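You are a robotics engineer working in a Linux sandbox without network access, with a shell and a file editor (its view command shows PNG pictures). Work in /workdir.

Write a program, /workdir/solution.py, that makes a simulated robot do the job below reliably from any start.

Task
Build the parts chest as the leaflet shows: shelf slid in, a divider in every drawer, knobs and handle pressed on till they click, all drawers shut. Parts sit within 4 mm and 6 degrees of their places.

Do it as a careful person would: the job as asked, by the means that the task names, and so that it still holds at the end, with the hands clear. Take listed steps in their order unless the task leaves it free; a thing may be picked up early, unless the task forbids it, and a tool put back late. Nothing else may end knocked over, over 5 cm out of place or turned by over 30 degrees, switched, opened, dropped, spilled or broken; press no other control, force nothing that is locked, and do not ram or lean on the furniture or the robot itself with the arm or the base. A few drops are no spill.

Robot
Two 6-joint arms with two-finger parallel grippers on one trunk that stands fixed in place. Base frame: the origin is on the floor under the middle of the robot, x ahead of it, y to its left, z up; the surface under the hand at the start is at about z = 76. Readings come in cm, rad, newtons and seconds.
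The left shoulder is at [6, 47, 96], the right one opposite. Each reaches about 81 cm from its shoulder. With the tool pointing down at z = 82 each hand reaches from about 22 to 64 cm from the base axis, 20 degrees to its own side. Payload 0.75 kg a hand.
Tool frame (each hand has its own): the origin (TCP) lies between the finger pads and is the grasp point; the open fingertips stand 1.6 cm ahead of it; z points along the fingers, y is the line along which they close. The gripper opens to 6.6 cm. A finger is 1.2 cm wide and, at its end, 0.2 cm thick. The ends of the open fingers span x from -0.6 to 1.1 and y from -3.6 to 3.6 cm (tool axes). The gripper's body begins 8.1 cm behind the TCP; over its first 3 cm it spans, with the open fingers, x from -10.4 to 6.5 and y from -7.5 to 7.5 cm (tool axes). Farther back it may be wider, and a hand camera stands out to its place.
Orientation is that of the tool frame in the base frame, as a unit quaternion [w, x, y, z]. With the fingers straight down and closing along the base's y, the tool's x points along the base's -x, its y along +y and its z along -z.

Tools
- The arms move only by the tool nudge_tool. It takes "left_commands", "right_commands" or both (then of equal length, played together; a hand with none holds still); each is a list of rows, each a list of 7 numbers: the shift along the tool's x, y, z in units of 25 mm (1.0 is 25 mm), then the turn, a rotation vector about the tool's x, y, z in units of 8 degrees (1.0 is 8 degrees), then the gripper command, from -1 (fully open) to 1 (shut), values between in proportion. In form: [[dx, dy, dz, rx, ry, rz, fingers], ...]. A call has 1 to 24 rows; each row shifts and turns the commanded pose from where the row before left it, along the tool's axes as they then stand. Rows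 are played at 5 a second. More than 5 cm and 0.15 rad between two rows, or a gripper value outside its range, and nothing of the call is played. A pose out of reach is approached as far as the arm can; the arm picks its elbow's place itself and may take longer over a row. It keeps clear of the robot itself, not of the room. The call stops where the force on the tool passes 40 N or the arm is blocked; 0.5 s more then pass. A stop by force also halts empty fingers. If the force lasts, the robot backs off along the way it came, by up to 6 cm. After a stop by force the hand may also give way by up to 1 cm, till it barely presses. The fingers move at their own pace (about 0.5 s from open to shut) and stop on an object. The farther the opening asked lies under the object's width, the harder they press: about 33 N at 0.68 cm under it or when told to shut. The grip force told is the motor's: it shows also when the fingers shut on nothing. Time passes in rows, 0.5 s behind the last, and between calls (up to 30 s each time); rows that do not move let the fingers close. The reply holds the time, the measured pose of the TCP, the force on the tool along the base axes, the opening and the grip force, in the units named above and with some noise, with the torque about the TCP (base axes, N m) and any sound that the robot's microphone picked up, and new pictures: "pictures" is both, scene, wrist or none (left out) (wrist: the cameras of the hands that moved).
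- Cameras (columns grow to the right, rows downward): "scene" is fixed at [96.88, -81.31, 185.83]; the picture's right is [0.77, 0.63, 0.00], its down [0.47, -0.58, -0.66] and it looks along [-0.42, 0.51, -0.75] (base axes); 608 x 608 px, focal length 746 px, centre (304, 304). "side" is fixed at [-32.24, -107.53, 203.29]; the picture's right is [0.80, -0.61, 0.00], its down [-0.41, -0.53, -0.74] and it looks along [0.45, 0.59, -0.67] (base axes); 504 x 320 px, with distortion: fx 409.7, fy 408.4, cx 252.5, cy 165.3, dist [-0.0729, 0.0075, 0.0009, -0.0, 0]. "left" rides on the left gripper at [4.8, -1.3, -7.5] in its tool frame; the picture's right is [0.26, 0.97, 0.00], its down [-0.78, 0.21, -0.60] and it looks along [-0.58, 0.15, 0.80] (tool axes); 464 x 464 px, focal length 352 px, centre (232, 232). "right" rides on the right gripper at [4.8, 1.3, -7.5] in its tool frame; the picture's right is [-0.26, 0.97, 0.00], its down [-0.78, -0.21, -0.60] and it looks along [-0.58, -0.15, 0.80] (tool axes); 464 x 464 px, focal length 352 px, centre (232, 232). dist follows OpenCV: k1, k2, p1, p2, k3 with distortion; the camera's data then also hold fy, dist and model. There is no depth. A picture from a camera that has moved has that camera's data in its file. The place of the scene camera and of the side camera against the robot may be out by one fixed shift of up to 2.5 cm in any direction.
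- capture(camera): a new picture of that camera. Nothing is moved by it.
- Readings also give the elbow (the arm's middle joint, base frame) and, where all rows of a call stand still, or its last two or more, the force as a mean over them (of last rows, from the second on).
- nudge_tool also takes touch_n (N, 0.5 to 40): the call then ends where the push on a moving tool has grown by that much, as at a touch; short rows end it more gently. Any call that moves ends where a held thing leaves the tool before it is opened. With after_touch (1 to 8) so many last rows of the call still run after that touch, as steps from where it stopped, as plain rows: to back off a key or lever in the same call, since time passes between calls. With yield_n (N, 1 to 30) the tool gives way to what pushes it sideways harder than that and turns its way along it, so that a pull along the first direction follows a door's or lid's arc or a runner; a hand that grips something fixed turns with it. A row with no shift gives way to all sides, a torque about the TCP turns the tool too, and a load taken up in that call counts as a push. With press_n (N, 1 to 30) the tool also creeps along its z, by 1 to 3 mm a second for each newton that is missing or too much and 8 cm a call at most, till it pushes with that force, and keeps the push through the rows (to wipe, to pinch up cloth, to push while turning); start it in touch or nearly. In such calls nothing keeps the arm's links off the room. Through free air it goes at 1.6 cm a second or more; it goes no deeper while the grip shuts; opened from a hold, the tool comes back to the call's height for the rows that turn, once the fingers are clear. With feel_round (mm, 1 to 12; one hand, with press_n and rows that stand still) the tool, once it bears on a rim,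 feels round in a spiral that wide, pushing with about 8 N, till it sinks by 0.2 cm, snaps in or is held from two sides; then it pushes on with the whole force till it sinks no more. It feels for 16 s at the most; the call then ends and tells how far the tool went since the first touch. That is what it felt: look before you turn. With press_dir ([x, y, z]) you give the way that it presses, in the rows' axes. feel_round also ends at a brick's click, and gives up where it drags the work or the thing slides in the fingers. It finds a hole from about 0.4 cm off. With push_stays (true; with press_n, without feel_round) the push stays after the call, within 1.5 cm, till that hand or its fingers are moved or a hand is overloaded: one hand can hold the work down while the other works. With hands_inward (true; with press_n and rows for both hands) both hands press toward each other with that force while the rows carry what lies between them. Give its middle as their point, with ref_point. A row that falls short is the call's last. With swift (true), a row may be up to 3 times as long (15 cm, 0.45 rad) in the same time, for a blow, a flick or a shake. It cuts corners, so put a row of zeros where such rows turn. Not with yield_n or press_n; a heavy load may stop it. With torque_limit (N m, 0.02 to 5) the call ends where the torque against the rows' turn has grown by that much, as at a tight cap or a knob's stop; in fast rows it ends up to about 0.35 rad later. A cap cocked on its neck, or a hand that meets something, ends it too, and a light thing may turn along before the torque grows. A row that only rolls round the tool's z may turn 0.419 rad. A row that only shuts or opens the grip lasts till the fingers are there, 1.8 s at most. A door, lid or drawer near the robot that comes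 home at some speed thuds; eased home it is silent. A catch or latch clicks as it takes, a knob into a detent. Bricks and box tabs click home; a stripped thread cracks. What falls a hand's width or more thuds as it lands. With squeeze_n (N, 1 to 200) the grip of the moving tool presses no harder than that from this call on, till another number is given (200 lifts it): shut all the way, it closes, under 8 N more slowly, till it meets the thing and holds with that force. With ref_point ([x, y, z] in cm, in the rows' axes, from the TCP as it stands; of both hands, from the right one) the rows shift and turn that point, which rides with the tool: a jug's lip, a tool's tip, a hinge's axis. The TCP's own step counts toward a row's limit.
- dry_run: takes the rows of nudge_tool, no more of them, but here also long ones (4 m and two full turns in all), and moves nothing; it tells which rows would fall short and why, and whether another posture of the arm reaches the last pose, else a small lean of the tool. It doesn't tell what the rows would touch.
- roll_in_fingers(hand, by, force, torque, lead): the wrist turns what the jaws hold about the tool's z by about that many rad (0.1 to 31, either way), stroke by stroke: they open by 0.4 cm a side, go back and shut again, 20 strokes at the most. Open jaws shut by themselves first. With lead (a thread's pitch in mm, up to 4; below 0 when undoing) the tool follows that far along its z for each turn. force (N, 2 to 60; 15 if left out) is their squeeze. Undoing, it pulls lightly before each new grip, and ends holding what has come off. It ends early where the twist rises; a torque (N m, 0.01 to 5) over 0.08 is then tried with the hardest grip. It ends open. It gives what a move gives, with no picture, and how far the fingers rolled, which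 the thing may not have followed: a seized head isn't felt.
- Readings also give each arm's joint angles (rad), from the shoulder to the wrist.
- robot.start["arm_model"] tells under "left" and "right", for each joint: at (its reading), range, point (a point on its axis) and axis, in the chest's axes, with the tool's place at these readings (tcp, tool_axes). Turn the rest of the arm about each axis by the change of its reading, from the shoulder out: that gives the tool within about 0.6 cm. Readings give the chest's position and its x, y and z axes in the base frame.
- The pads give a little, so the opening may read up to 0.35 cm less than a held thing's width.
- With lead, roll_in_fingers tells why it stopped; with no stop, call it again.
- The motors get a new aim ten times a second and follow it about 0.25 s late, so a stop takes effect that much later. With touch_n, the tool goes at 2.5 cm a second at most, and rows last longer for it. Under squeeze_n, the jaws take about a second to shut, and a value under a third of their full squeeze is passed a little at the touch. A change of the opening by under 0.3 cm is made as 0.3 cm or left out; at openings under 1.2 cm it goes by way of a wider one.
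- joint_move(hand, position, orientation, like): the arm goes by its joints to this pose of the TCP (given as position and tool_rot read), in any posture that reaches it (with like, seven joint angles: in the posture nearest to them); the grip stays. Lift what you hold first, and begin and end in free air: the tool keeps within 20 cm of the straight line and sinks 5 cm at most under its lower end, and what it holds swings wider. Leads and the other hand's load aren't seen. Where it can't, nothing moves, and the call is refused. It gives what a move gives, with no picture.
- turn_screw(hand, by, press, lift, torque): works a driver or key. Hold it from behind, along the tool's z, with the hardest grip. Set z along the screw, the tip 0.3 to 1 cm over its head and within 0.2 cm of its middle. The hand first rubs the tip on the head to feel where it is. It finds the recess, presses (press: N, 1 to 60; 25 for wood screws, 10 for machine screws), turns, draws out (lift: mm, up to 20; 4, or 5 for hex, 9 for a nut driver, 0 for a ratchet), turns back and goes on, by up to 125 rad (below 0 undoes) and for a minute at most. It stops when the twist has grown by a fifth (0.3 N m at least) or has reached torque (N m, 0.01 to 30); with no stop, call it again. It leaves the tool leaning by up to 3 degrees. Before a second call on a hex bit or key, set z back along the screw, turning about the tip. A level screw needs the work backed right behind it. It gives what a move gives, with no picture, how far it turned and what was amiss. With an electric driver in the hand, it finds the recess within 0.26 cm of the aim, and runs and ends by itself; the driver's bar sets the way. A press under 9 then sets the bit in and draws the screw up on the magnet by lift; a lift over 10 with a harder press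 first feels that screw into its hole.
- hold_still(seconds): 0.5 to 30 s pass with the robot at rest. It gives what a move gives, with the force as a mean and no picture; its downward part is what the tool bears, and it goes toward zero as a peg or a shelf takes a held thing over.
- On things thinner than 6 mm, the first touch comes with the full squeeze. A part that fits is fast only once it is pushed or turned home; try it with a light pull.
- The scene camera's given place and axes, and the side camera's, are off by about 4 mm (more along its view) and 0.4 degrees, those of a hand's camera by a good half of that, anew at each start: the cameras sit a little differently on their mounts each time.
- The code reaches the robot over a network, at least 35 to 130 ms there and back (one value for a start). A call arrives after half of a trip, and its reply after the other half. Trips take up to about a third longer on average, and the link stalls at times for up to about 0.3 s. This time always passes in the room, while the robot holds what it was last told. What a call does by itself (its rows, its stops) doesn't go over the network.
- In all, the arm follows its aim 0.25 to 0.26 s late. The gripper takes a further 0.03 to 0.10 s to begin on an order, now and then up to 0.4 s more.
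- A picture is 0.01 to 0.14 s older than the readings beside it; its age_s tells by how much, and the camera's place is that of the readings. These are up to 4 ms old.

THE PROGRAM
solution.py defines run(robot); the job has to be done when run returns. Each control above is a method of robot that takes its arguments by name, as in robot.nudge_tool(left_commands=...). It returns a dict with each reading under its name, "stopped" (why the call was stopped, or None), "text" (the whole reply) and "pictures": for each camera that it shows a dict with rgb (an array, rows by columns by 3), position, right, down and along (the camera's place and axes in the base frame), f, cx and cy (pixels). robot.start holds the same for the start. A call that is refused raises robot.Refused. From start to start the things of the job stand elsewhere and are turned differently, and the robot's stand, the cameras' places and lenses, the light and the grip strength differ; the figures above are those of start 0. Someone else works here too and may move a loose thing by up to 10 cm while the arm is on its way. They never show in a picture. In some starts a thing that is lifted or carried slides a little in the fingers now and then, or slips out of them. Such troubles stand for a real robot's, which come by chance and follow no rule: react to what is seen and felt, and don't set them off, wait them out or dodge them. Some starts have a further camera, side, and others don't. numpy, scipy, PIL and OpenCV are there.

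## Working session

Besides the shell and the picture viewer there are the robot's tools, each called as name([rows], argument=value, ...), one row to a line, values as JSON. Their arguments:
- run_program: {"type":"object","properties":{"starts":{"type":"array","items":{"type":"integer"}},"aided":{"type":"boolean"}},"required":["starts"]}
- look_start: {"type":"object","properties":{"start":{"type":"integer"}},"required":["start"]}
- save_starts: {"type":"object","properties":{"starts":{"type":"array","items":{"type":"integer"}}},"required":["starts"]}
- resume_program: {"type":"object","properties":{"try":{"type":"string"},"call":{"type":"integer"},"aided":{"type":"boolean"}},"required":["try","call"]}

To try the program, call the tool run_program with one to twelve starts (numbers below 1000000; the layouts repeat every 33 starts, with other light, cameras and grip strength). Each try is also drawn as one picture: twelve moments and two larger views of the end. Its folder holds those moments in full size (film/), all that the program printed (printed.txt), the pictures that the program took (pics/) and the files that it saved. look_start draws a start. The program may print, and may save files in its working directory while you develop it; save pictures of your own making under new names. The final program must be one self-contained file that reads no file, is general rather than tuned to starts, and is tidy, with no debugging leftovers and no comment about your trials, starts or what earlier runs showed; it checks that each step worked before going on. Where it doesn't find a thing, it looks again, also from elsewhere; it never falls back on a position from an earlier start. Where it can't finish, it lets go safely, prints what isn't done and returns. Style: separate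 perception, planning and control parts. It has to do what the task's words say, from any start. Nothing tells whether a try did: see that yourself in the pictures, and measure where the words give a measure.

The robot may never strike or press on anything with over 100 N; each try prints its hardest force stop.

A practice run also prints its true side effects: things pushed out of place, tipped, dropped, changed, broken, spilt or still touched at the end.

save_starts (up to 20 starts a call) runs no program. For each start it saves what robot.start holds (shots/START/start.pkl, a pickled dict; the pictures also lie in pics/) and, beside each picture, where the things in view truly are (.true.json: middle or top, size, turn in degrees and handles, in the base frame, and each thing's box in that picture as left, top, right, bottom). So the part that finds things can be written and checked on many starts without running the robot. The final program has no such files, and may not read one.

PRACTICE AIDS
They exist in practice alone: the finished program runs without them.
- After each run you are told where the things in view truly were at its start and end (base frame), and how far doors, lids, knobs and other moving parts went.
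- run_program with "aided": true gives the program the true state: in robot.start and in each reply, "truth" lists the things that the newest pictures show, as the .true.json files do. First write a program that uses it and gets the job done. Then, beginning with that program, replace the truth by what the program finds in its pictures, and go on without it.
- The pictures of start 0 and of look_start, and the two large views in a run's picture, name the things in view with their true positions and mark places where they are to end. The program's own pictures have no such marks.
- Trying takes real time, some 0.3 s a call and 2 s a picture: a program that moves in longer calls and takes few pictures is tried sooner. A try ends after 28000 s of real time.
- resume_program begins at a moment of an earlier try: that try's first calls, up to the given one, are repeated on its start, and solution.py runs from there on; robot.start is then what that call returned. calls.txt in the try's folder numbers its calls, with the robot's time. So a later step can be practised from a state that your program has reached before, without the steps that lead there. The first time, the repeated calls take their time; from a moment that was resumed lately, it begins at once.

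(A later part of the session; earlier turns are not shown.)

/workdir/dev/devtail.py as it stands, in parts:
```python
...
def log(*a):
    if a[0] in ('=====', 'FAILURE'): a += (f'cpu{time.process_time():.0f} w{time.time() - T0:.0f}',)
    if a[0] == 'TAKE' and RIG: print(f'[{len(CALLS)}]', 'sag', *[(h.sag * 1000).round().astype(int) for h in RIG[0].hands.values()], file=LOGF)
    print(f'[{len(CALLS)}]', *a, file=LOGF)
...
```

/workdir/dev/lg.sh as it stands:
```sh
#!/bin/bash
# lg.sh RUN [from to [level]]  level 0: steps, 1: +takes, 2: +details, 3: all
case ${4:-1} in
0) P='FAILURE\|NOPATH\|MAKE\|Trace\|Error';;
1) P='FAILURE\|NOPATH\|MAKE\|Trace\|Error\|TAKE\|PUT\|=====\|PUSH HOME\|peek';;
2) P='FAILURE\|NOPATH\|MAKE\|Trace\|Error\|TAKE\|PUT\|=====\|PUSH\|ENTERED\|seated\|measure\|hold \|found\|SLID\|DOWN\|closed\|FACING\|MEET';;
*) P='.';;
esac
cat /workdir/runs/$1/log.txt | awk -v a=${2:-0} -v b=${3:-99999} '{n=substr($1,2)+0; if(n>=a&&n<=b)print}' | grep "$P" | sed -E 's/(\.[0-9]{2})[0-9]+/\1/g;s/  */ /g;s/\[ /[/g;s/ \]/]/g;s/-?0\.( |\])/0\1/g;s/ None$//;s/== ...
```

View /workdir/v/a.png

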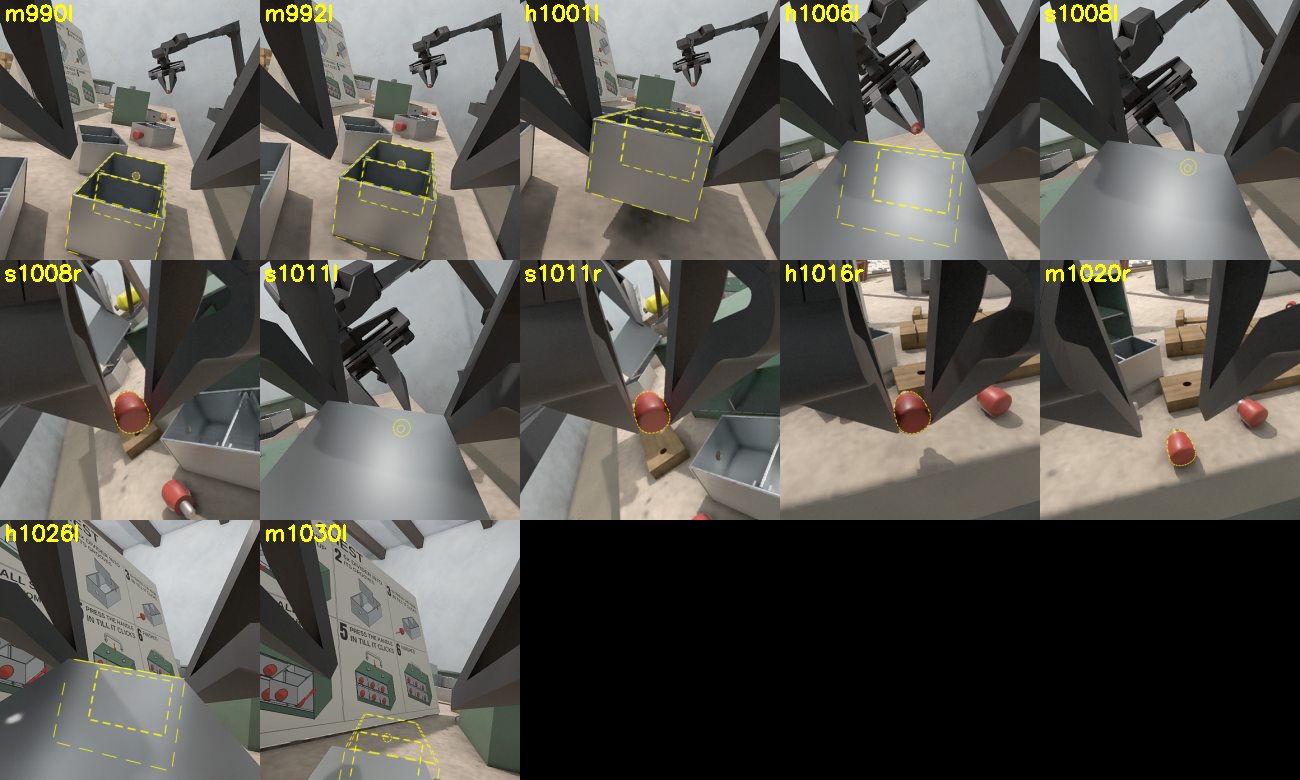

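```bash
cd /workdir/dev; W=170 ./lg.sh 036_start432 0 360 2 | grep -v "measure drawer\|hold drawer\|closed" | head -70; echo ...; W=170 ./lg.sh 036_start432 2030 2140 3 | grep -v "confirm [dk]\|faced" | head -60
```

```text
20 found leaflet [69.43 6.07 76. 4.87 22.]
20 found case [60.16 5.19 76. 176.44 0]
20 found long strip [43.37 -23.9 76. -0.62 0]
20 found rack [51.84 -19.14 76. 5.17 0]
20 found short strip [41.99 4.64 76. -0.5 0]
20 found divider [50.9 -11.17 76.8 95.3 0]
20 found divider [51.79 -20.75 76.8 95.17 0]
20 found divider [51.19 -14.38 76.8 95.14 0]
20 found divider [52.05 -23.94 76.8 95.16 0]
20 found divider [52.33 -27.13 76.8 95.24 0]
20 found divider [51.45 -17.57 76.8 95.18 0]
20 found drawer [53.19 33.79 76. 2.4 0]
20 found drawer [67.52 40.97 76. -24.61 0]
20 found drawer [61.15 22.34 76. -0.93 0]
20 found drawer [42.91 30.08 76. -0.95 0]
20 found drawer [46.76 22.55 76. -0.08 0]
20 found drawer [44.71 43.2 76. -3.64 0]
20 found shelf [63.18 -25.86 77.54 -1.08 1.48]
20 found rest [63.18 -25.86 76. -1.08 0]
20 found knob [45.72 -42.59 76.8 -96.08 0]
20 found knob [49.22 7.08 76.8 -150.26 0]
20 found knob [53.51 -40.23 76.8 99.58 0]
20 found knob [39.7 -13.94 76.8 50.09 0]
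20 found knob [63.39 -10.35 76.8 31.08 0]
20 found knob [70.77 -30.69 76.8 76.81 0]
20 found handle [43.93 13.42 76.62 115.78 93.5]
22 = fitting a shelf cpu12 w91
22 MAKE WAY drawer
22 TAKE drawer left [-2.6 0 1.4] 0 25 0.0 [53.19 33.79 76. 2.4 0]
29 PUT drawer [42.25 -6. 76. -90 0]
38 MAKE WAY drawer
38 TAKE drawer left [1. 0 1.4] 0 40 0.0 [61.15 22.34 76. -0.93 0]
49 PUT drawer [50.25 2. 76. 0 0]
57 TAKE drawer right [-2.6 0 2.4] 0 42 0.0 [50.29 1.96 76. -0.01 0]
71 PUT drawer [60.25 -42. 76. 60 0]
80 TAKE case left [0 -4. 10.19] 135.0 35 0.0 [60.16 5.19 76. 176.44 0]
82 measure case [60.15 5.21 76. 176.29 0.09] [0.01 -0.01 0 -0.05 0.07 -0.15] 0.94 36
86 measure case [60.15 5.16 76. 176.33 0.13] [0 0.05 0 0.01 0.13 0.05] 1.0 33
95 PUT case [54.25 56. 76. 180 0]
102 measure case [54.11 55.72 75.98 179.37 0.09] [0.5 0.34 -0.02 0.05 0.07 -1.] 0.89 35
102 MAKE WAY drawer
102 TAKE drawer left [0.5 0 1.4] 0 20 0.0 [67.52 40.97 76. -24.61 0]
118 PUT drawer [60.25 38. 76. 30 0]
126 TAKE drawer left [1. 0 1.4] 0 40 0.0 [60.07 38. 76. 30.26 0]
137 PUT drawer [50.25 0 76. -90 0]
146 TAKE drawer right [2.6 0 1.4] 180 25 0.0 [50.32 0.04 76. -90.56 0]
158 PUT drawer [50.25 -50 76. -90 0]
166 MAKE WAY drawer
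166 TAKE drawer left [0 0 1.4] 0 0 0.0 [42.91 30.08 76. -0.95 0]
178 PUT drawer [40.25 34. 76. 90 0]
185 MAKE WAY drawer
185 TAKE drawer left [0 0 1.4] 0 0 0.0 [46.76 22.55 76. -0.08 0]
194 PUT drawer [40.25 22. 76. 90 0]
202 MAKE WAY drawer
202 TAKE drawer left [0 0 1.4] 0 0 0.0 [44.71 43.2 76. -3.64 0]
212 PUT drawer [54.25 38. 76. 60 0]
220 TAKE drawer left [-2.6 0 1.4] 0 42 0.0 [54.16 37.92 76. 60.12 0]
231 PUT drawer [50.25 0 76. -90 0]
241 TAKE drawer right [2.6 0 1.4] 180 25 0.0 [49.99 -0.15 76. -89.46 0]
253 PUT drawer [42.25 -50 76. -90 0]
261 MAKE WAY handle
261 TAKE handle left [1.6 4. 0.05] 180 0 0.0 [43.93 13.42 76.62 115.78 93.5]
264 measure handle [43.89 13.5 76.53 116.63 93.5] [-0.09 0 0.1 0.44 0 -0.05] 0.9 68
267 measure handle [43.89 13.53 76.81 112.29 93.5] [0.19 0.01 0.01 -2.3 0.01 0.24] 0.86 54
274 hold handle [-0.11 0.03 0 -0.69 -2.46 -2.11] 0.91 48 1
274 PUT handle [40.98 14.21 76.62 -60 93.5]
280 hold handle [-0.12 -0.02 0.09 -0.72 0.01 -0.54] 0.93 47 1
284 measure handle [40.75 14.48 76.61 -55.56 93.49] [-0.03 0.05 -0.32 3.5 0.01 -0.25] 0.86 66
284 TAKE case left [0 4. 10.19] 292.5 35 0.0 [54.11 55.72 76. 179.37 0]
287 measure case [54.12 55.85 75.96 179.48 0.09] [-0.01 -0.13 -0.04 0.07 -0.06 0.11] 0.89 59
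...
2030 at grip [0.03 -0.06 -0.05 0.14 -0.19 0.3]
2031 closed 5.1
2033 hold drawer [0.05 -0.02 0.03 -0.75 0.04 0.37] 0.84 128 4
2038 sighting drawer left [0.01 0.03 0.01 0.39 -0.18 0.21] 0.82 129
2038 sighting case left [0.08 -0.12 0.05 -0.32 -0.04 0.01] 0.91 43
2038 trust [1. 1.] 0.4
2038 SIGHT drawer lead [-9.96 -0.28 0.91] rot [0.29 -0.62 -0.09] ERR [-0.24 -0.01 0.07]
2040 steer [0.02 0 -0.05]
2041 sighting drawer left [0.01 0.01 0.03 0.02 -0.32 0.11] 0.83 129
2041 sighting case left [0.02 0 -0.04 -0.04 -0.05 -0.02] 0.91 45
2041 trust [1. 1.] 0.1
2041 SIGHT drawer lead [-9.86 -0.07 0.19] rot [0.28 -0.03 0.1] ERR [-0.18 -0.02 0.1]
2048 steer [-0.04 0.09 -0.05]
2050 sighting drawer left [-0.02 -0.02 -0.04 -0.07 0.51 -0.19] 0.83 128
2050 sighting case left [0.13 0.04 0.02 0.04 0 -1.44] 0.91 48
2050 trust [1. 1.] 0.9
2050 SIGHT drawer lead [-7.77 -0.03 0.1] rot [0.09 0.71 1.02] ERR [-0.12 -0.08 0.06]
2050 ENTERED 0.84 of 1.25 [-0.03 -0.2]
2052 sighting drawer left [0.02 -0.07 0.04 -0.14 -0.52 -0.88] 0.79 87
2052 sighting case left [-0.05 0.02 -0.01 -0.01 0.02 -0.49] 0.86 63
2052 trust [0.99 1.] 1.2
2052 SIGHT drawer lead [-2.81 -0.11 0.16] rot [0.02 -0.36 -0.42] ERR [-0.16 -0.05 0.05]
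2052 SLID [-2.81 -0.11 0.16] -2.70
2055 = pushing a drawer home cpu265 w2623
2055 PUSH HOME drawer left 0 36 0.0 0.0
2057 measure case [59.2 15.55 76. 14.86 0.41] [0.03 0.02 -0.03 0.18 -0.17 0.45] 0.97 92
2057 seated drawer [-2.75 -0.07 0.05 -0.01 0 -0.84] 0.86 92 [-2.67 -0.03 0.09]
2064 pushed [0.62 -0.07 -0.05 0.05 0.35 0.36]
2065 PUSH HOME drawer left 0 36 0.0 0.0
2066 measure case [59.21 15.47 76.06 14.79 0.48] [-0.02 -0.07 0.03 -0.08 -0.11 -0.07] 0.96 87
2066 seated drawer [-0.08 -0.03 0.14 0 0 -0.12] 0.87 68 [0.02 -0.07 0.09]
2066 = fitting a handle cpu265 w2629
2066 FAILURE no handle is found fit_handle>loose cpu265 w2629
2089 confirm leaflet [0.02 0.04 0.01 0.02 0 -0.06] 0.94 65
2089 confirm case [0.05 0.07 0 0 0 0.41] 0.87 489
2089 confirm long strip [0 0 0 0 0 -0.03] 0.98 258
2089 confirm rack [0.03 0 0 0 0 -0.02] 0.86 309
2089 confirm rest [0.02 0.02 0 0 0 -0.23] 0.84 125
2089 confirm short strip [0.02 -0.04 0 0 0 0.21] 0.96 153
2089 handles [(array([39.18, 8.02, 76.62, -84.26, 93.5]), 0.87, 304), (array([70.03, 22.85, 76.62, -173.48, 93.5]), 0.62, 95)]
2089 found handle [39.18 8.02 76.62 -84.26 93.5] [0.27 4.93 4.47 -27.87 0 1.7]
2091 = fitting a handle cpu268 w2666
2091 sag [-2 -12 18 -7 -2 -9] [-5 -15 25 15 -16 -6]
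2091 TAKE handle left [1.69 -4. 0.18] 0 15.0 0.0 [39.18 8.02 76.62 -84.26 93.5]
2092 measure handle [39.3 8.12 76.64 -82.6 93.5] [0.02 -0.13 -0.09 2.41 0 -0.1] 0.68 86
2097 measure handle [39.17 8.19 76.51 -85.52 93.53] [-0.11 0.12 -0.08 -0.3 -0.03 0.23] 0.64 73
2102 at grip [0.03 -0.3 -0.87 0.98 1.17 -0.28]
2103 closed 0.0
2103 FAILURE the fingers missed the handle fit_handle>fetch>take>close_on cpu270 w2674
2128 confirm leaflet [-0.02 -0.02 -0.01 0.02 0 -0.05] 0.96 61
2128 confirm case [0.01 0.02 0 0 0 -0.03] 0.86 502
2128 confirm long strip [0.01 0.03 0 0 0 -0.06] 0.98 254
2128 confirm rack [0 0 0 0 0 0.03] 0.85 310
2128 confirm rest [-0.03 0 0 0 0 0.25] 0.85 124
2128 confirm short strip [0.02 -0.29 0 0 0 0.56] 0.98 152
2128 confirm handle [0.03 0.08 0.42 -1.17 0 0.07] 0.38 219
2128 handles [(array([70.04, 22.82, 76.62, -174.02, 93.5]), 0.61, 96), (array([63.53, 21.12, 76.7 , -142.38, 0]), 0.99, 6)]
2136 confirm leaflet [-0.02 0 -0.01 -0.03 0 0.08] 0.95 59
2136 confirm case [-0.04 -0.02 0 0 0 -0.21] 0.85 483
2136 confirm long strip [0 0 0 0 0 0] 0.98 254
```

View /workdir/runs/036_start432/film.png

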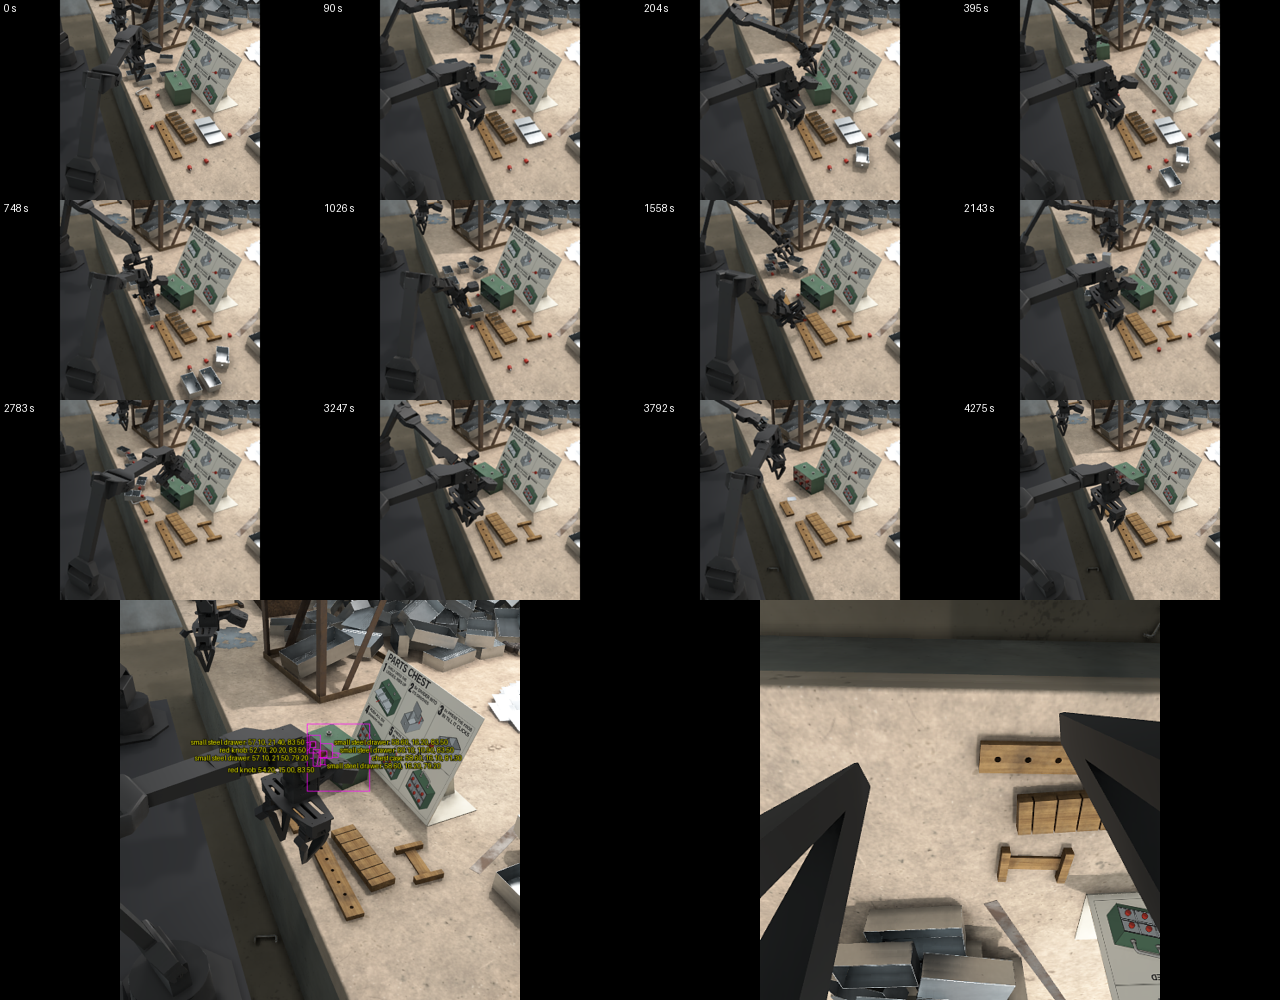

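```bash
cd /workdir/dev; grep -n "handle\|short strip" ../runs/036_start432/log.txt | sed -E 's/  */ /g' | cut -c1-190 | head -60; W=170 ./lg.sh 036_start432 1030 1210 2 | grep -v "closed" | head -80
```

```text
8:[20] found short strip [41.99 4.64 76. -0.5 0. ] None
35:[20] handles [(array([ 43.93, 13.42, 76.62, 115.78, 93.5 ]), 0.95, 251)]
36:[20] found handle [ 43.93 13.42 76.62 115.78 93.5 ] None
187:[261] plan handle inf 17.1 17.1 True 15
188:[261] MAKE WAY handle
189:[261] plan handle inf 17.1 17.1 True 15
191:[261] TAKE handle left [1.6 4. 0.05] 180 0 0.0 [ 43.93 13.42 76.62 115.78 93.5 ]
192:[264] measure handle [ 43.89 13.5 76.53 116.63 93.5 ] [-0.09 -0. 0.1 0.44 0. -0.05] 0.9 68
193:[267] measure handle [ 43.89 13.53 76.81 112.29 93.5 ] [ 0.19 0.01 0.01 -2.3 0.01 0.24] 0.86 54
196:[274] hold handle [-0.11 0.03 0. -0.69 -2.46 -2.11] 0.91 48 1
197:[274] PUT handle [ 40.98 14.21 76.62 -60. 93.5 ]
198:[280] hold handle [-0.12 -0.02 0.09 -0.72 0.01 -0.54] 0.93 47 1
199:[284] measure handle [ 40.75 14.48 76.61 -55.56 93.49] [-0.03 0.05 -0.32 3.5 0.01 -0.25] 0.86 66
249:[373] confirm short strip [ 0.06 -0.1 0. 0. 0. -0.17] 0.98 146
275:[373] confirm handle [ 0. -0.04 0.02 -0.34 0. 0.02] 0.92 233
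907:[1089] confirm short strip [ 0. 0. 0. 0. 0. -0.] 0.97 154
924:[1089] confirm handle [ 0. 0. 0.01 0.09 -0. -0.01] 0.91 226
994:[1200] confirm short strip [ 0.71 -0.62 0. 0. 0. 1.69] 0.45 156
1007:[1200] confirm handle [ 0.01 -0.85 0.15 3.72 -0. -0.23] 0.26 224
1008:[1200] found short strip [40.9 -0.78 76. 1.94 0. ] [-1.09 -5.33 0. 0. 0. 2.62]
1015:[1200] handles []
1030:[1209] confirm short strip [-0. 0. 0. 0. 0. 0.01] 0.96 145
1037:[1209] handles []
1156:[1367] confirm short strip [ 0.12 0.42 0. 0. 0. -0.11] 0.98 151
1163:[1367] handles []
1177:[1376] confirm short strip [ 0. -0. 0. 0. 0. -0.01] 0.98 151
1184:[1376] handles []
1322:[1590] confirm short strip [-0. -0. 0. 0. 0. -0.05] 0.98 149
1329:[1590] handles []
1342:[1599] confirm short strip [ 0. -0. 0. 0. 0. -0.02] 0.98 149
1349:[1599] handles [(array([ 63.6 , 1.97, 76.7 , -161.57, 0. ]), 1.0, 1)]
1768:[2066] ===== fitting a handle cpu265 w2629
1769:[2066] FAILURE no handle is found fit_handle>loose cpu265 w2629
1775:[2089] confirm short strip [ 0.02 -0.04 0. 0. 0. 0.21] 0.96 153
1776:[2089] handles [(array([ 39.18, 8.02, 76.62, -84.26, 93.5 ]), 0.87, 304), (array([ 70.03, 22.85, 76.62, -173.48, 93.5 ]), 0.62, 95)]
1777:[2089] found handle [ 39.18 8.02 76.62 -84.26 93.5 ] [ 0.27 4.93 4.47 -27.87 0. 1.7 ]
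1778:[2091] ===== fitting a handle cpu268 w2666
1780:[2091] TAKE handle left [ 1.69 -4. 0.18] 0 15.0 0.0 [ 39.18 8.02 76.62 -84.26 93.5 ]
1781:[2092] measure handle [ 39.3 8.12 76.64 -82.6 93.5 ] [ 0.02 -0.13 -0.09 2.41 -0. -0.1 ] 0.68 86
1782:[2097] measure handle [ 39.17 8.19 76.51 -85.52 93.53] [-0.11 0.12 -0.08 -0.3 -0.03 0.23] 0.64 73
1785:[2103] FAILURE the fingers missed the handle fit_handle>fetch>take>close_on cpu270 w2674
1791:[2128] confirm short strip [ 0.02 -0.29 0. 0. 0. 0.56] 0.98 152
1792:[2128] confirm handle [ 0.03 0.08 0.42 -1.17 0. 0.07] 0.38 219
1793:[2128] handles [(array([ 70.04, 22.82, 76.62, -174.02, 93.5 ]), 0.61, 96), (array([ 63.53, 21.12, 76.7 , -142.38, 0. ]), 0.99, 6)]
1799:[2136] confirm short strip [-0. -0.02 0. 0. 0. -0.05] 0.98 172
1800:[2136] handles []
1801:[2137] ===== fitting a handle cpu276 w2730
1802:[2137] FAILURE no handle is found fit_handle>loose cpu276 w2730
1808:[2159] confirm short strip [-0. 0.04 0. 0. 0. -0.02] 0.96 151
1809:[2159] handles []
1815:[2167] confirm short strip [-0. -0.02 0. 0. 0. -0.03] 0.98 171
1816:[2167] handles []
1817:[2168] ===== fitting a handle cpu281 w2785
1818:[2168] FAILURE no handle is found fit_handle>loose cpu281 w2785
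1824:[2190] confirm short strip [0. 0. 0. 0. 0. 0.02] 0.97 150
1825:[2190] handles [(array([ 70.08, 22.89, 76.62, -171.41, 93.5 ]), 0.61, 104)]
1831:[2198] confirm short strip [ 0. -0. 0. 0. 0. -0.01] 0.99 170
1832:[2198] handles []
1833:[2199] ===== fitting a handle cpu286 w2833
1834:[2199] FAILURE no handle is found fit_handle>loose cpu286 w2833
1031 measure knob [50.76 -35.48 76.87 -88.48 0.04] [-0.37 0.45 0.07 0.01 0.04 1.3] 0.99 54
1031 TAKE knob right [-0.95 0 -0.41] 0 22 0.0 [50.76 -35.48 76.8 -88.48 0]
1036 measure knob [50.68 -35.55 76.84 -91.54 0] [0.07 -0.08 0.04 0 0 -3.06] 1.0 38
1038 measure knob [50.71 -35.53 76.88 -90.71 0.02] [-0.03 0.03 0.08 0.02 0.01 0.83] 1.0 36
1043 hold knob [-0.07 0 0.18 0.04 -0.53 -0.08] 0.97 30 1
1043 MEET [45.25 8. 80.5 75. 0] [0 0 0 -45. 0 0]
1045 TAKE drawer left [2.6 0 1.4] 180 42 0.0 [42.12 -5.85 75.89 -178.99 0.22]
1046 measure drawer [42.13 -5.84 75.84 -179.21 0.13] [-0.01 -0.02 -0.04 0.11 -0.13 -0.22] 0.89 92
1051 measure drawer [42.16 -5.83 75.83 -179.25 0.21] [-0.03 -0.01 -0.05 0.03 -0.14 -0.03] 0.92 92
1055 FAILURE out of reach fit_knob>take>close_on>steer>move>follow>follow>run cpu122 w1375
1058 PUT knob [50.25 -36. 76.8 90 0]
1064 hold knob [0.19 0 0.01 -0.02 -0.28 0.02] 1.0 30 1
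1068 measure knob [50.27 -35.87 76.82 90.57 0.01] [0.08 0.02 0.02 0.01 0 0.74] 1.0 38
1091 = fitting a knob cpu124 w1429
1091 TAKE knob right [-0.95 0 -0.41] 0 22 0.0 [50.27 -35.87 76.8 90.81 0]
1092 measure knob [50.25 -35.84 76.84 90.55 0.03] [0.03 0.02 0.04 -0.02 0.03 -0.25] 1.0 37
1096 measure knob [50.27 -35.86 76.86 90.3 0.02] [-0.02 -0.02 0.06 0.01 0.01 -0.25] 1.0 36
1101 hold knob [-0.08 0 0.15 0.01 -0.97 -0.02] 0.97 29 1
1101 MEET [45.25 8. 80.5 75. 0] [0 0 0 -45. 0 0]
1105 TAKE drawer left [2.6 0 1.4] 180 42 0.0 [50.4 35.84 76. 90.18 0]
1106 measure drawer [50.35 35.91 76.06 90.43 0.35] [0.07 0.05 0.06 -0.01 -0.35 0.24] 0.93 94
1111 measure drawer [50.37 35.89 76.03 90.53 0.4] [-0.02 -0.01 0.03 -0.08 -0.39 0.1] 0.89 93
1118 hold drawer [-0.14 -0.04 0.03 -0.42 0.15 0.46] 0.86 81 4
1123 hold drawer [1.48 0.09 -1.94 2.14 -18.7 -0.37] 0.73 64 2
1147 ENTERED 0.5 of 0.6 [0.12 -0.1]
1148 PUSH 7 [43.3 4.33 82.25] [0.7, 1.0, -0.3] []
1149 PUSH 13 [42.49 5.3 82.59] [-0.4, -1.9, -2.6] []
1150 PUSH 16.5 [42.44 5.36 82.57] [-3.5, -8.1, -3.5] []
1151 PUSH 19 [42.41 5.41 82.57] [-3.2, -6.2, -4.5] []
1152 PUSH twist False
1153 PUSH 0 [44.27 3.2 80.76] [4.0, 7.7, -4.0] []
1155 hold drawer [0.04 0.03 -0.14 0.51 1.73 0.15] 0.15 74 1
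1155 FAILURE the drawer has slid in the fingers fit_knob>attempts>sight>vet cpu130 w1518
1157 PUT knob [54.25 -34. 76.8 60 0]
1162 hold knob [0 0 -0.04 0 1.7 0.25] 0.95 29 1
1166 measure knob [54.06 -33.62 76.8 63.01 0.01] [0.06 0.31 0 -0.01 0 2.78] 1.0 37
1166 PUT drawer [56.25 44. 76. -120 0]
1173 hold drawer [0 -0.02 -0.25 -0.23 0.5 -0.03] 0.09 62 1
1177 measure drawer [55.92 43.46 75.94 -118.83 0.11] [0.99 0.06 -0.06 -0.05 -0.1 0.58] 0.45 78
1177 FAILURE the drawer is not where it was regroup>put_down>put>measure cpu133 w1560
1200 found short strip [40.9 -0.78 76. 1.94 0] [-1.09 -5.33 0 0 0 2.62]
1200 found drawer [41.94 -8.9 76. -178.17 0] [0.19 3.06 0.12 0.22 -0.05 1.28]
1200 found drawer [53.39 38.74 79.6 61.63 180] [6.34 0.16 3.6 1.62 -179.99 0]
1200 found drawer [37.06 10.48 76. 154.83 0] [12.84 8.2 0 0 0 -54.26]
1210 = setting a drawer upright cpu143 w1639
1210 TAKE drawer left [1. 0 1.4] 0 40 0.0 [53.39 38.74 79.6 61.61 180]
```

```bash
cd /workdir/dev; cat src/52*; cat > t_sl.py <<'E'
import re,glob,sys,collections
import numpy as np
rows=[]
for f in sorted(glob.glob('/workdir/runs/03[2356]_*/log.txt')):
    grip={}
    for l in open(f):
        l=re.sub(r'\s+',' ',l)
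        m=re.match(r'\[(\d+)\] TAKE drawer (\w+) (\[.*?\]) (\S+) (\S+) (\S+)',l)
        if m: cur=(m[3].replace('[ ','[').replace(' ]',']'),m[4],m[5]); k=0; rows.append([f.split('/')[-2],m[1],cur,[]]); continue
        m=re.match(r'\[(\d+)\] hold drawer \[(.*?)\] (\S+) (\d+)',l)
        if m and rows: rows[-1][3].append((int(m[1]),np.array(m[2].split(),float),float(m[3])))
by=collections.defaultdict(list)
for r in rows: by[r[2]].append(r)
for g,rs in sorted(by.items(),key=lambda e:-len(e[1])):
    mx=[max([np.linalg.norm(h[1][:3]) for h in r[3]],default=0) for r in rs]
    sw=[max([np.linalg.norm(h[1][3:]) for h in r[3]],default=0) for r in rs]
    print(g,len(rs),'slide>.5',sum(np.array(mx)>.5),'>1',sum(np.array(mx)>1),'>1.8',sum(np.array(mx)>1.8),'swivel>6',sum(np.array(sw)>6),'>12',sum(np.array(sw)>12))
for r in rows:
    for i,h in enumerate(r[3]):
        if np.linalg.norm(h[1][:3])>1 or np.linalg.norm(h[1][3:])>8 or h[2]<.7: print(r[0],h[0],r[2],i,np.round(h[1],1),h[2])
E
python3 t_sl.py
```

```text
# ---------------------------------------------------------------------------
# Planning: the ways to hold each part
# ---------------------------------------------------------------------------


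class Grip:
    """The tool's pose in a part's frame, given by the fingertips' place and angles in degrees.

    The hand may lean at the approach; the part then rights itself in the fingers.
    They close to the width, or to at most the slack more.
    """

    def __init__(self, tips, yaw, pitch, width, opening, cost=0.0, lean=0.0, slack=0.0, resting=np.eye(4)):
        self.pose, self.approach = (inverse(resting) @ pose(tips, tool_axes(yaw * DEG, pitch * DEG, angle * DEG))
                                    @ pose(-FINGERTIP) for angle in (0, lean))
        self.tips, self.yaw, self.pitch, self.lean = np.array(tips, float), yaw, pitch, lean
        self.width, self.slack, self.opening, self.cost = width, slack, opening, cost

    def price(self, arm):
        return self.cost + 1.5 * arm.setbacks[self]


def lowest_tips(pitch, gap):
    """The height of the fingertips' middle when their lower corner is a gap above a surface."""
    return gap + 0.5 * abs(math.sin(pitch * DEG))


CASE_GRIPS = [Grip((0, y, CASE_TOP + lowest_tips(pitch, 0.05)), yaw, pitch, 1.4, 3.2,
                   pitch / 25 + abs(math.cos(yaw * DEG)))
              for y in (-SOCKET_Y, SOCKET_Y) for yaw in np.add.outer((0, 180), (0, 45, 67.5, 90, 112.5, 135)).flat
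              for pitch in (0, 20, 35)]

SHELF_GRIPS = [Grip((x * math.cos(yaw * DEG), y, SHELF_PLATE + lowest_tips(pitch, 0.15 + abs(lean) / 60)), yaw, pitch,
                    0.12, 2.0, abs(lean) / 2.5 + abs(x) / 5 + 2 * (pitch > 45), lean, abs(lean) / 35)
               for y in (-RIB_Y, RIB_Y) for yaw in (0, 180) for lean in (0, -8, 8, -16, 16, -24, 24, -31, 31)
               for x, pitch in ((0, 0), (0, 20), (0, 40), (-2.7, 25), (-2.7, 40), (-2.7, 50))
               if abs(lean) < 20 or pitch < 30]

DIVIDER_GRIPS = [Grip((0, 0, DIVIDER_TOP - 1.1), yaw, pitch, 0.16, 1.8, pitch / 20)
                 for yaw in (90, -90) for pitch in (0, 15, 30)]

DRAWER_GRIPS = [Grip((x * math.cos(yaw * DEG), 0, z), yaw, pitch, 5.1, 6.2, abs(x) / 5 + (z > 2) * 2 + (pitch < 0))
                for yaw in (0, 180) for z in (1.4, 2.4)
                for x, pitch in ((2.3, -20), (2.3, 0), (0, 0), (0.5, 20), (1, 40), (-2.6, 25), (-2.6, 42))]

SPARE_GRIPS = [Grip((x * math.cos(yaw * DEG), 0, 1.4), yaw, pitch, 5.1, 6.2, 3)
               for yaw in (0, 180) for x, pitch in ((-2.6, 13), (-1.2, 22), (0.5, 30), (2, 35))]

# To slide a drawer in, the camera has to look toward the case
SLIDING_GRIPS = [grip for grip in DRAWER_GRIPS if grip.yaw == 0]

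WALL_GRIPS = [Grip((x, math.sin(yaw * DEG), DRAWER_TOP - 1.1), yaw, pitch, 0.12, 2.0, 7)
              for x in (-4.1, 4.1) for yaw in (-90, 90) for pitch in (0, 25, 45)]
TUMBLED_GRIPS = [Grip(Z * (outline.high[2] - 1.8), yaw, pitch, 2 * outline.high[1], 2 * outline.high[1] + 1.1, 2,
                      resting=frame) for frame, outline in TUMBLES for yaw in (0, 180) for pitch in (0, 20)]
OVERTURNED_GRIPS = [Grip(grip.tips, grip.yaw, grip.pitch, grip.width, grip.opening, grip.cost, resting=UPSIDE_DOWN)
                    for grip in DRAWER_GRIPS + SPARE_GRIPS]


def knob_grip(yaw, pitch, opening, cost, slack=0.0, gap=0.2, back=1.1, ahead=0.0):
    """Along the knob the fingers take it that far back from its neck; across it they span its pin, too."""
    middle = -X * np.interp(abs(math.sin(yaw * DEG)), (0, 1), (back, 0.45))
    ahead += 0.4 * math.sin(pitch * DEG)
    tips = middle + ahead * rot_z(yaw * DEG)[:, 0] + Z * (lowest_tips(pitch, gap) - KNOB_RADIUS)
    return Grip(tips, yaw, pitch, KNOB_RADIUS * 2, opening, cost, slack=slack)


KNOB_GRIPS = [knob_grip(yaw, pitch, opening, (pitch < 0) + (opening < 3))
              for yaw in (0, 180) for pitch in (-20, 0, 22, 40) for opening in (3.2, 2.4)]
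ROUGH_KNOB_GRIPS = ([knob_grip(yaw, pitch, 3.4, 3 + pitch / 20 + 2 * (yaw % 90 == 60), slack=0.9)
                     for yaw in range(0, 360, 30) if yaw % 180 for pitch in (0, 25, 40, 49)]
                    + [knob_grip(yaw, 49, 3.2, 3) for yaw in (0, 180)])
# For a knob that has rolled against something
TIGHT_KNOB_GRIPS = [knob_grip(yaw, pitch, min(3.1, 2.4 + 1.1 * abs(math.sin(yaw * DEG))), 9, 0.9, 0.45, 0.8, ahead)
                    for yaw in range(0, 360, 15) for pitch, ahead in ((20, -0.3), (0, 0.3), (20, 0.3))]

LEG_GRIPS = [Grip((BAR_Z - 0.95 + 0.35 * math.sin(pitch * DEG), y, lowest_tips(pitch, 0.05)), yaw,
                  pitch * math.cos(yaw * DEG), 0.95, 2.0, (25 - pitch) / 10, resting=HANDLE_LYING)
             for y in (-SOCKET_Y, SOCKET_Y) for yaw in (0, 180) for pitch in (15, 25)]
LYING_GRIPS = ([Grip((0, y, lowest_tips(pitch, 0.05)), yaw, pitch, 0.93, 2.4, abs(y) / 2 + pitch / 20,
                     resting=HANDLE_LYING)
                for y in (-1.8, 0, 1.8) for yaw in (-90, 90) for pitch in (0, 20, 40)]
               + [Grip((BAR_Z - 0.95 + 0.35 * math.sin(pitch * DEG) * math.cos(yaw * DEG), y, lowest_tips(pitch, 0.05)),
                       yaw, pitch, 0.95, 2.0, 2 + pitch / 20, slack=0.2, resting=HANDLE_LYING)
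                  for y in (-SOCKET_Y, SOCKET_Y) for yaw in (0, 180) for pitch in (0, 20, 40)])
BAR_GRIPS = [Grip((0, 0, BAR_Z - 0.9), yaw, pitch, 0.93, 2.6, abs(pitch) / 20)
             for yaw in (-90, 90) for pitch in (-15, 0, 15, 30)]

GRIPS = {CASE: CASE_GRIPS, SHELF: SHELF_GRIPS, DIVIDER: DIVIDER_GRIPS, DRAWER: DRAWER_GRIPS + SPARE_GRIPS,
         KNOB: KNOB_GRIPS + ROUGH_KNOB_GRIPS + TIGHT_KNOB_GRIPS, HANDLE: LEG_GRIPS + LYING_GRIPS + BAR_GRIPS}
STANCES = {KNOB: [pose(Z * KNOB_RADIUS)], HANDLE: [HANDLE_LYING, HANDLE_STANDING]}

# Where the shut fingertips bear on a part to push it home
PUSHES = {SHELF: [Grip((-4.7, y, -0.4), 0, pitch, 0, 0, abs(pitch - 36) / 10)
                  for y in (-RIB_Y, RIB_Y) for pitch in (36, 45)],
          DRAWER: [Grip((-DRAWER_END - KNOB_LENGTH - 0.4, 0, 1.5), 0, pitch, 0, 0, abs(pitch - 36) / 10)
                   for pitch in (36, 45)],
          DIVIDER: [Grip(Z * DIVIDER_TOP, yaw, pitch, 0, 0, pitch / 10) for yaw in (0, 180) for pitch in (0, 15)],
          HANDLE: [Grip(Z * BAR_Z - WIRE_RADIUS * tool_axes(yaw * DEG, pitch * DEG)[:, 2], yaw, pitch, 0, 0,
                        abs(pitch) / 8 + abs(lean) / 15, lean)
                   for yaw in (0, 180) for pitch in (-10, 0, 10, 20) for lean in (0, -20, 20, -35, 35)]}


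def grips_for(thing):
    """A drawer can also be taken by an end wall that has no knob."""
    walls = [grip for grip in WALL_GRIPS if thing.shape is DRAWER and (grip.tips[0] > 0 or not thing.parts(KNOB))]
    return OVERTURNED_GRIPS if thing.overturned else GRIPS[thing.shape] + walls + TUMBLED_GRIPS * thing.askew
('[-2.6 0. 1.4]', '0', '25') 353 slide>.5 2 >1 1 >1.8 0 swivel>6 3 >12 0
('[2.6 0. 1.4]', '180', '42') 348 slide>.5 28 >1 18 >1.8 3 swivel>6 28 >12 16
('[0.5 0. 1.4]', '0', '20') 219 slide>.5 10 >1 1 >1.8 0 swivel>6 2 >12 0
('[-2.6 0. 1.4]', '0', '42') 100 slide>.5 1 >1 1 >1.8 0 swivel>6 1 >12 0
('[0. 0. 1.4]', '0', '0') 51 slide>.5 2 >1 1 >1.8 1 swivel>6 0 >12 0
('[-2.6 0. 2.4]', '0', '42') 45 slide>.5 1 >1 1 >1.8 0 swivel>6 0 >12 0
('[-0.5 0. 1.4]', '180', '20') 38 slide>.5 0 >1 0 >1.8 0 swivel>6 0 >12 0
('[-0. 0. 1.4]', '180', '0') 28 slide>.5 0 >1 0 >1.8 0 swivel>6 0 >12 0
('[1. 0. 1.4]', '0', '40') 25 slide>.5 1 >1 1 >1.8 1 swivel>6 0 >12 0
('[2.6 0. 1.4]', '180', '25') 21 slide>.5 1 >1 1 >1.8 0 swivel>6 0 >12 0
('[2.3 0. 1.4]', '0', '0') 17 slide>.5 0 >1 0 >1.8 0 swivel>6 0 >12 0
('[-2.3 0. 1.4]', '180', '0') 10 slide>.5 4 >1 4 >1.8 0 swivel>6 4 >12 4
('[2.6 0. 2.4]', '180', '42') 8 slide>.5 0 >1 0 >1.8 0 swivel>6 0 >12 0
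('[-2.6 0. 2.4]', '0', '25') 6 slide>.5 0 >1 0 >1.8 0 swivel>6 0 >12 0
('[-1. 0. 1.4]', '180', '40') 5 slide>.5 0 >1 0 >1.8 0 swivel>6 0 >12 0
('[2.3 0. 1.4]', '0', '-20') 4 slide>.5 0 >1 0 >1.8 0 swivel>6 0 >12 0
('[-4.1 -1. 2.5]', '-90', '45') 4 slide>.5 0 >1 0 >1.8 0 swivel>6 0 >12 0
('[4.1 1. 2.5]', '90', '25') 4 slide>.5 0 >1 0 >1.8 0 swivel>6 0 >12 0
('[-4.1 1. 2.5]', '90', '45') 3 slide>.5 0 >1 0 >1.8 0 swivel>6 0 >12 0
('[-4.1 -1. 2.5]', '-90', '25') 2 slide>.5 1 >1 1 >1.8 0 swivel>6 0 >12 0
('[-0.5 0. 2.4]', '180', '20') 1 slide>.5 0 >1 0 >1.8 0 swivel>6 0 >12 0
('[1. 0. 2.4]', '0', '40') 1 slide>.5 0 >1 0 >1.8 0 swivel>6 0 >12 0
('[-4.1 1. 2.5]', '90', '0') 1 slide>.5 0 >1 0 >1.8 0 swivel>6 1 >12 0
('[-2.3 0. 1.4]', '180', '-20') 1 slide>.5 0 >1 0 >1.8 0 swivel>6 0 >12 0
('[4.1 -1. 2.5]', '-90', '25') 1 slide>.5 1 >1 1 >1.8 0 swivel>6 0 >12 0
('[0.5 0. 2.4]', '0', '20') 1 slide>.5 0 >1 0 >1.8 0 swivel>6 0 >12 0
('[4.1 -1. 2.5]', '-90', '0') 1 slide>.5 0 >1 0 >1.8 0 swivel>6 0 >12 0
('[0. 0. 6.52]', '180', '0') 1 slide>.5 1 >1 1 >1.8 0 swivel>6 0 >12 0
('[0. 0. 6.52]', '0', '0') 1 slide>.5 0 >1 0 >1.8 0 swivel>6 0 >12 0
('[2.3 0. 2.4]', '0', '-20') 1 slide>.5 0 >1 0 >1.8 0 swivel>6 0 >12 0
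032_start273 421 ('[1. 0. 1.4]', '0', '40') 1 [-0.2 -0.1 -1.9 -0.2  0.2 -1.7] 0.84
032_start274 392 ('[-2.6 0. 1.4]', '0', '25') 1 [-0.3  0.  -0.5  0.2  8.4  0.1] 0.88
032_start275 958 ('[2.6 0. 1.4]', '180', '42') 0 [ 0.5  0.3 -0.2  1.8 -8.2 -3.4] 0.9
032_start275 963 ('[2.6 0. 1.4]', '180', '42') 1 [-0.8 -0.2 -0.6 -1.6 -3.   1.7] 0.92
032_start275 1173 ('[2.6 0. 1.4]', '180', '42') 2 [ 0.4  0.1 -0.2  1.1 -9.5 -0.6] 0.82
032_start276 336 ('[-2.3 0. 1.4]', '180', '0') 0 [-1.2  0.1 -1.1 -1.4 15.7  1. ] 0.79
032_start276 1349 ('[2.6 0. 1.4]', '180', '42') 2 [ 0.2  0.1 -0.2  0.5 -8.3 -1. ] 0.87
032_start277 364 ('[0.5 0. 1.4]', '0', '20') 0 [ 0.1  0.   0.1  0.3  0.  -0.2] 0.69
032_start277 596 ('[0.5 0. 1.4]', '0', '20') 0 [ 0.2  0.  -0.1  0.3 -0.4 -0.1] 0.69
032_start277 602 ('[0.5 0. 1.4]', '0', '20') 1 [ 0.1 -0.  -0.1 -0.5  2.2 -0.2] 0.68
032_start279 164 ('[0.5 0. 1.4]', '0', '20') 1 [-0.  -0.  -0.  -0.   0.7 -0.1] 0.68
032_start279 467 ('[-4.1 -1. 2.5]', '-90', '25') 0 [-0.1 -0.3 -1.2 -2.2  1.  -0.4] 0.85
032_start279 829 ('[2.6 0. 1.4]', '180', '42') 2 [  0.5  -0.1  -0.6  -0.2 -10.6   0.5] 0.92
032_start284 528 ('[0.5 0. 1.4]', '0', '20') 0 [ 0.2 -0.  -0.   0.2 -0.4  0.2] 0.69
032_start287 1170 ('[0. 0. 1.4]', '0', '0') 1 [ 0.   0.   0.   0.4 -0.2  0.1] 0.68
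033_start311 740 ('[2.6 0. 1.4]', '180', '42') 0 [  0.7   0.   -0.8   0.2 -12.2   0.1] 0.88
033_start315 1139 ('[2.6 0. 1.4]', '180', '42') 1 [  0.6  -0.   -0.7  -0.1 -12.    0. ] 0.85
033_start318 247 ('[-2.3 0. 1.4]', '180', '0') 0 [-1.1  0.  -1.  -0.8 14.9 -0.3] 0.82
033_start321 370 ('[-2.6 0. 1.4]', '0', '25') 1 [-0.2 -0.1 -1.6  1.3  9.4 -3.4] 0.9
033_start325 1735 ('[2.6 0. 1.4]', '180', '42') 0 [ 0.3  0.1 -1.8 -0.1 -0.  -0.7] 0.92
033_start326 333 ('[0.5 0. 1.4]', '0', '20') 1 [ 0.1 -0.  -1.2 -0.  -3.2  0.6] 0.9
033_start326 964 ('[0.5 0. 1.4]', '0', '20') 1 [-0.1 -0.   0.  -0.4  0.4 -0.2] 0.68
033_start327 551 ('[2.6 0. 1.4]', '180', '42') 0 [-0.1  0.  -1.8  0.2 -0.4  0. ] 0.91
035_start413 633 ('[0.5 0. 1.4]', '0', '20') 1 [-0.1  0.  -0.   0.   0.8 -0. ] 0.67
035_start414 353 ('[2.6 0. 1.4]', '180', '42') 0 [ -0.1   0.3  -1.    0.3 -12.2  -2.5] 0.89
035_start414 843 ('[2.6 0. 1.4]', '180', '42') 0 [  0.4  -0.1  -0.8   0.1 -12.2   0.7] 0.81
035_start414 1025 ('[2.6 0. 1.4]', '180', '42') 0 [  1.1   0.4  -0.7   0.5 -12.   -7.2] 0.8
035_start414 1106 ('[2.6 0. 1.4]', '180', '42') 0 [  1.    0.4  -0.6   0.8 -12.6  -6.5] 0.81
035_start414 1271 ('[2.6 0. 1.4]', '180', '42') 0 [  0.6   0.   -0.7   0.3 -12.2  -0. ] 0.81
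035_start414 1351 ('[2.6 0. 1.4]', '180', '42') 0 [  1.1   0.4  -0.7   0.4 -12.3  -6.8] 0.81
035_start414 1539 ('[2.6 0. 1.4]', '180', '42') 0 [  0.8   0.3  -0.8   0.4 -12.3  -4.3] 0.81
035_start414 1625 ('[2.6 0. 1.4]', '180', '42') 0 [  0.8   0.   -0.9   0.2 -13.4   0.2] 0.84
035_start414 1707 ('[2.6 0. 1.4]', '180', '42') 0 [  1.1   0.4  -0.8   0.8 -12.5  -6.3] 0.8
035_start414 1778 ('[0. 0. 1.4]', '0', '0') 0 [ 0.1  0.   0.   0.2 -0.6 -0.2] 0.58
035_start414 1781 ('[0. 0. 1.4]', '0', '0') 1 [-0.   0.  -0.   0.3  0.3  0.1] 0.59
035_start414 1826 ('[2.6 0. 1.4]', '180', '42') 0 [ -0.1   0.4  -1.    0.6 -12.9  -5. ] 0.87
035_start415 817 ('[2.6 0. 1.4]', '180', '42') 2 [  0.4  -0.2  -0.8  -0.4 -11.4   2.8] 0.88
035_start417 265 ('[-2.3 0. 1.4]', '180', '0') 1 [-1.1  0.  -1.  -0.5 13.3  0.5] 0.8
035_start418 365 ('[0.5 0. 1.4]', '0', '20') 1 [ 0.1  0.  -0.1  0.3  0.4 -0.1] 0.69
035_start422 421 ('[-0.5 0. 1.4]', '180', '20') 1 [ 0.1  0.  -0.   0.4 -0.6 -0.2] 0.66
035_start423 245 ('[-0.5 0. 1.4]', '180', '20') 0 [-0.1  0.   0.1  0.1 -0.4  0.2] 0.61
035_start423 249 ('[-0.5 0. 1.4]', '180', '20') 1 [ 0.2 -0.  -0.3 -0.1  3.  -0.3] 0.61
035_start423 327 ('[-0. 0. 1.4]', '180', '0') 0 [ 0.  -0.  -0.   0.2  0.2 -0. ] 0.69
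035_start423 407 ('[-0. 0. 1.4]', '180', '0') 1 [-0.   0.  -0.   0.2  0.1 -0.1] 0.67
035_start423 482 ('[-0.5 0. 1.4]', '180', '20') 0 [ 0.   0.  -0.   0.4 -1.  -0.3] 0.68
035_start423 485 ('[-0.5 0. 1.4]', '180', '20') 1 [-0.  -0.  -0.  -0.3  0.2 -0. ] 0.64
035_start423 504 ('[4.1 -1. 2.5]', '-90', '25') 0 [ 0.2 -0.9 -0.6 -2.8 -0.4  0.6] 0.85
036_start425 292 ('[0.5 0. 1.4]', '0', '20') 1 [-0.1 -0.   0.  -0.6  0.6 -0.3] 0.68
036_start425 1005 ('[2.6 0. 1.4]', '180', '42') 1 [  0.6  -0.   -1.3   1.4 -12.2   1.3] 0.91
036_start425 2261 ('[2.3 0. 1.4]', '0', '-20') 2 [-0.1 -0.   0.1 -0.4  1.   0.4] 0.69
036_start428 246 ('[0. 0. 1.4]', '0', '0') 0 [ 0.1 -0.  -1.8 -0.  -0.   0.1] 0.85
036_start429 1006 ('[2.6 0. 1.4]', '180', '42') 1 [  1.1   0.2  -1.9   5.3 -16.5   0.5] 0.75
036_start429 1086 ('[0. 0. 6.52]', '180', '0') 1 [ 1.2  0.   0.   0.  -1.4  0.2] 0.99
036_start429 1125 ('[0. 0. 1.4]', '0', '0') 0 [ 0.  -0.  -0.   0.1 -0.9  0. ] 0.64
036_start429 1130 ('[0. 0. 1.4]', '0', '0') 1 [-0.  -0.1 -0.5 -1.   0.1  0.6] 0.63
036_start429 1162 ('[2.6 0. 1.4]', '180', '42') 1 [  0.9  -0.   -0.8   0.4 -13.    0.2] 0.88
036_start430 302 ('[-2.3 0. 1.4]', '180', '0') 0 [-1.2  0.1 -1.  -1.3 15.1  0.9] 0.8
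036_start430 1175 ('[0. 0. 1.4]', '0', '0') 1 [-0.   0.   0.   0.2  0.2  0.3] 0.68
036_start431 381 ('[0.5 0. 1.4]', '0', '20') 1 [-0.  -0.   0.  -0.7 -0.2 -0. ] 0.69
036_start432 237 ('[-2.6 0. 1.4]', '0', '42') 1 [-0.3  0.  -1.4 -0.8 10.2  1.9] 0.93
036_start432 1123 ('[2.6 0. 1.4]', '180', '42') 1 [  1.5   0.1  -1.9   2.1 -18.7  -0.4] 0.73
036_start432 1155 ('[2.6 0. 1.4]', '180', '42') 2 [ 0.   0.  -0.1  0.5  1.7  0.2] 0.15
036_start432 1173 ('[2.6 0. 1.4]', '180', '42') 3 [ 0.  -0.  -0.2 -0.2  0.5 -0. ] 0.09
036_start432 1336 ('[2.6 0. 1.4]', '180', '25') 0 [-0.   0.  -1.7  0.7 -0.2 -0.3] 0.89
036_start432 1488 ('[0. 0. 1.4]', '0', '0') 0 [ 0.  -0.  -0.  -0.4  0.8 -0. ] 0.68
036_start432 1493 ('[0. 0. 1.4]', '0', '0') 1 [ 0.  -0.   0.  -0.8 -0.   0.2] 0.64
036_start432 1548 ('[2.6 0. 1.4]', '180', '42') 1 [  0.8  -0.1  -0.8  -0.1 -11.5   0.2] 0.82
036_start432 1948 ('[-0.5 0. 1.4]', '180', '20') 0 [-0.2  0.  -0.1 -0.1 -0.4  0.2] 0.65
036_start433 236 ('[-2.6 0. 2.4]', '0', '42') 0 [-0.3 -0.2 -1.6 -1.6  1.8 -1. ] 0.88
036_start434 408 ('[0.5 0. 1.4]', '0', '20') 1 [ 0.1 -0.  -0.  -0.3  0.8 -0.2] 0.67
036_start435 194 ('[2.6 0. 1.4]', '180', '42') 0 [ 0.4 -0.2 -0.2 -0.3 -8.6  2.6] 0.94
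036_start435 197 ('[2.6 0. 1.4]', '180', '42') 1 [-0.8  0.  -0.6  0.  -3.1 -2.1] 0.94
036_start435 511 ('[0.5 0. 1.4]', '0', '20') 1 [ 0.1 -0.  -0.1 -0.2  1.4 -0.2] 0.69
```

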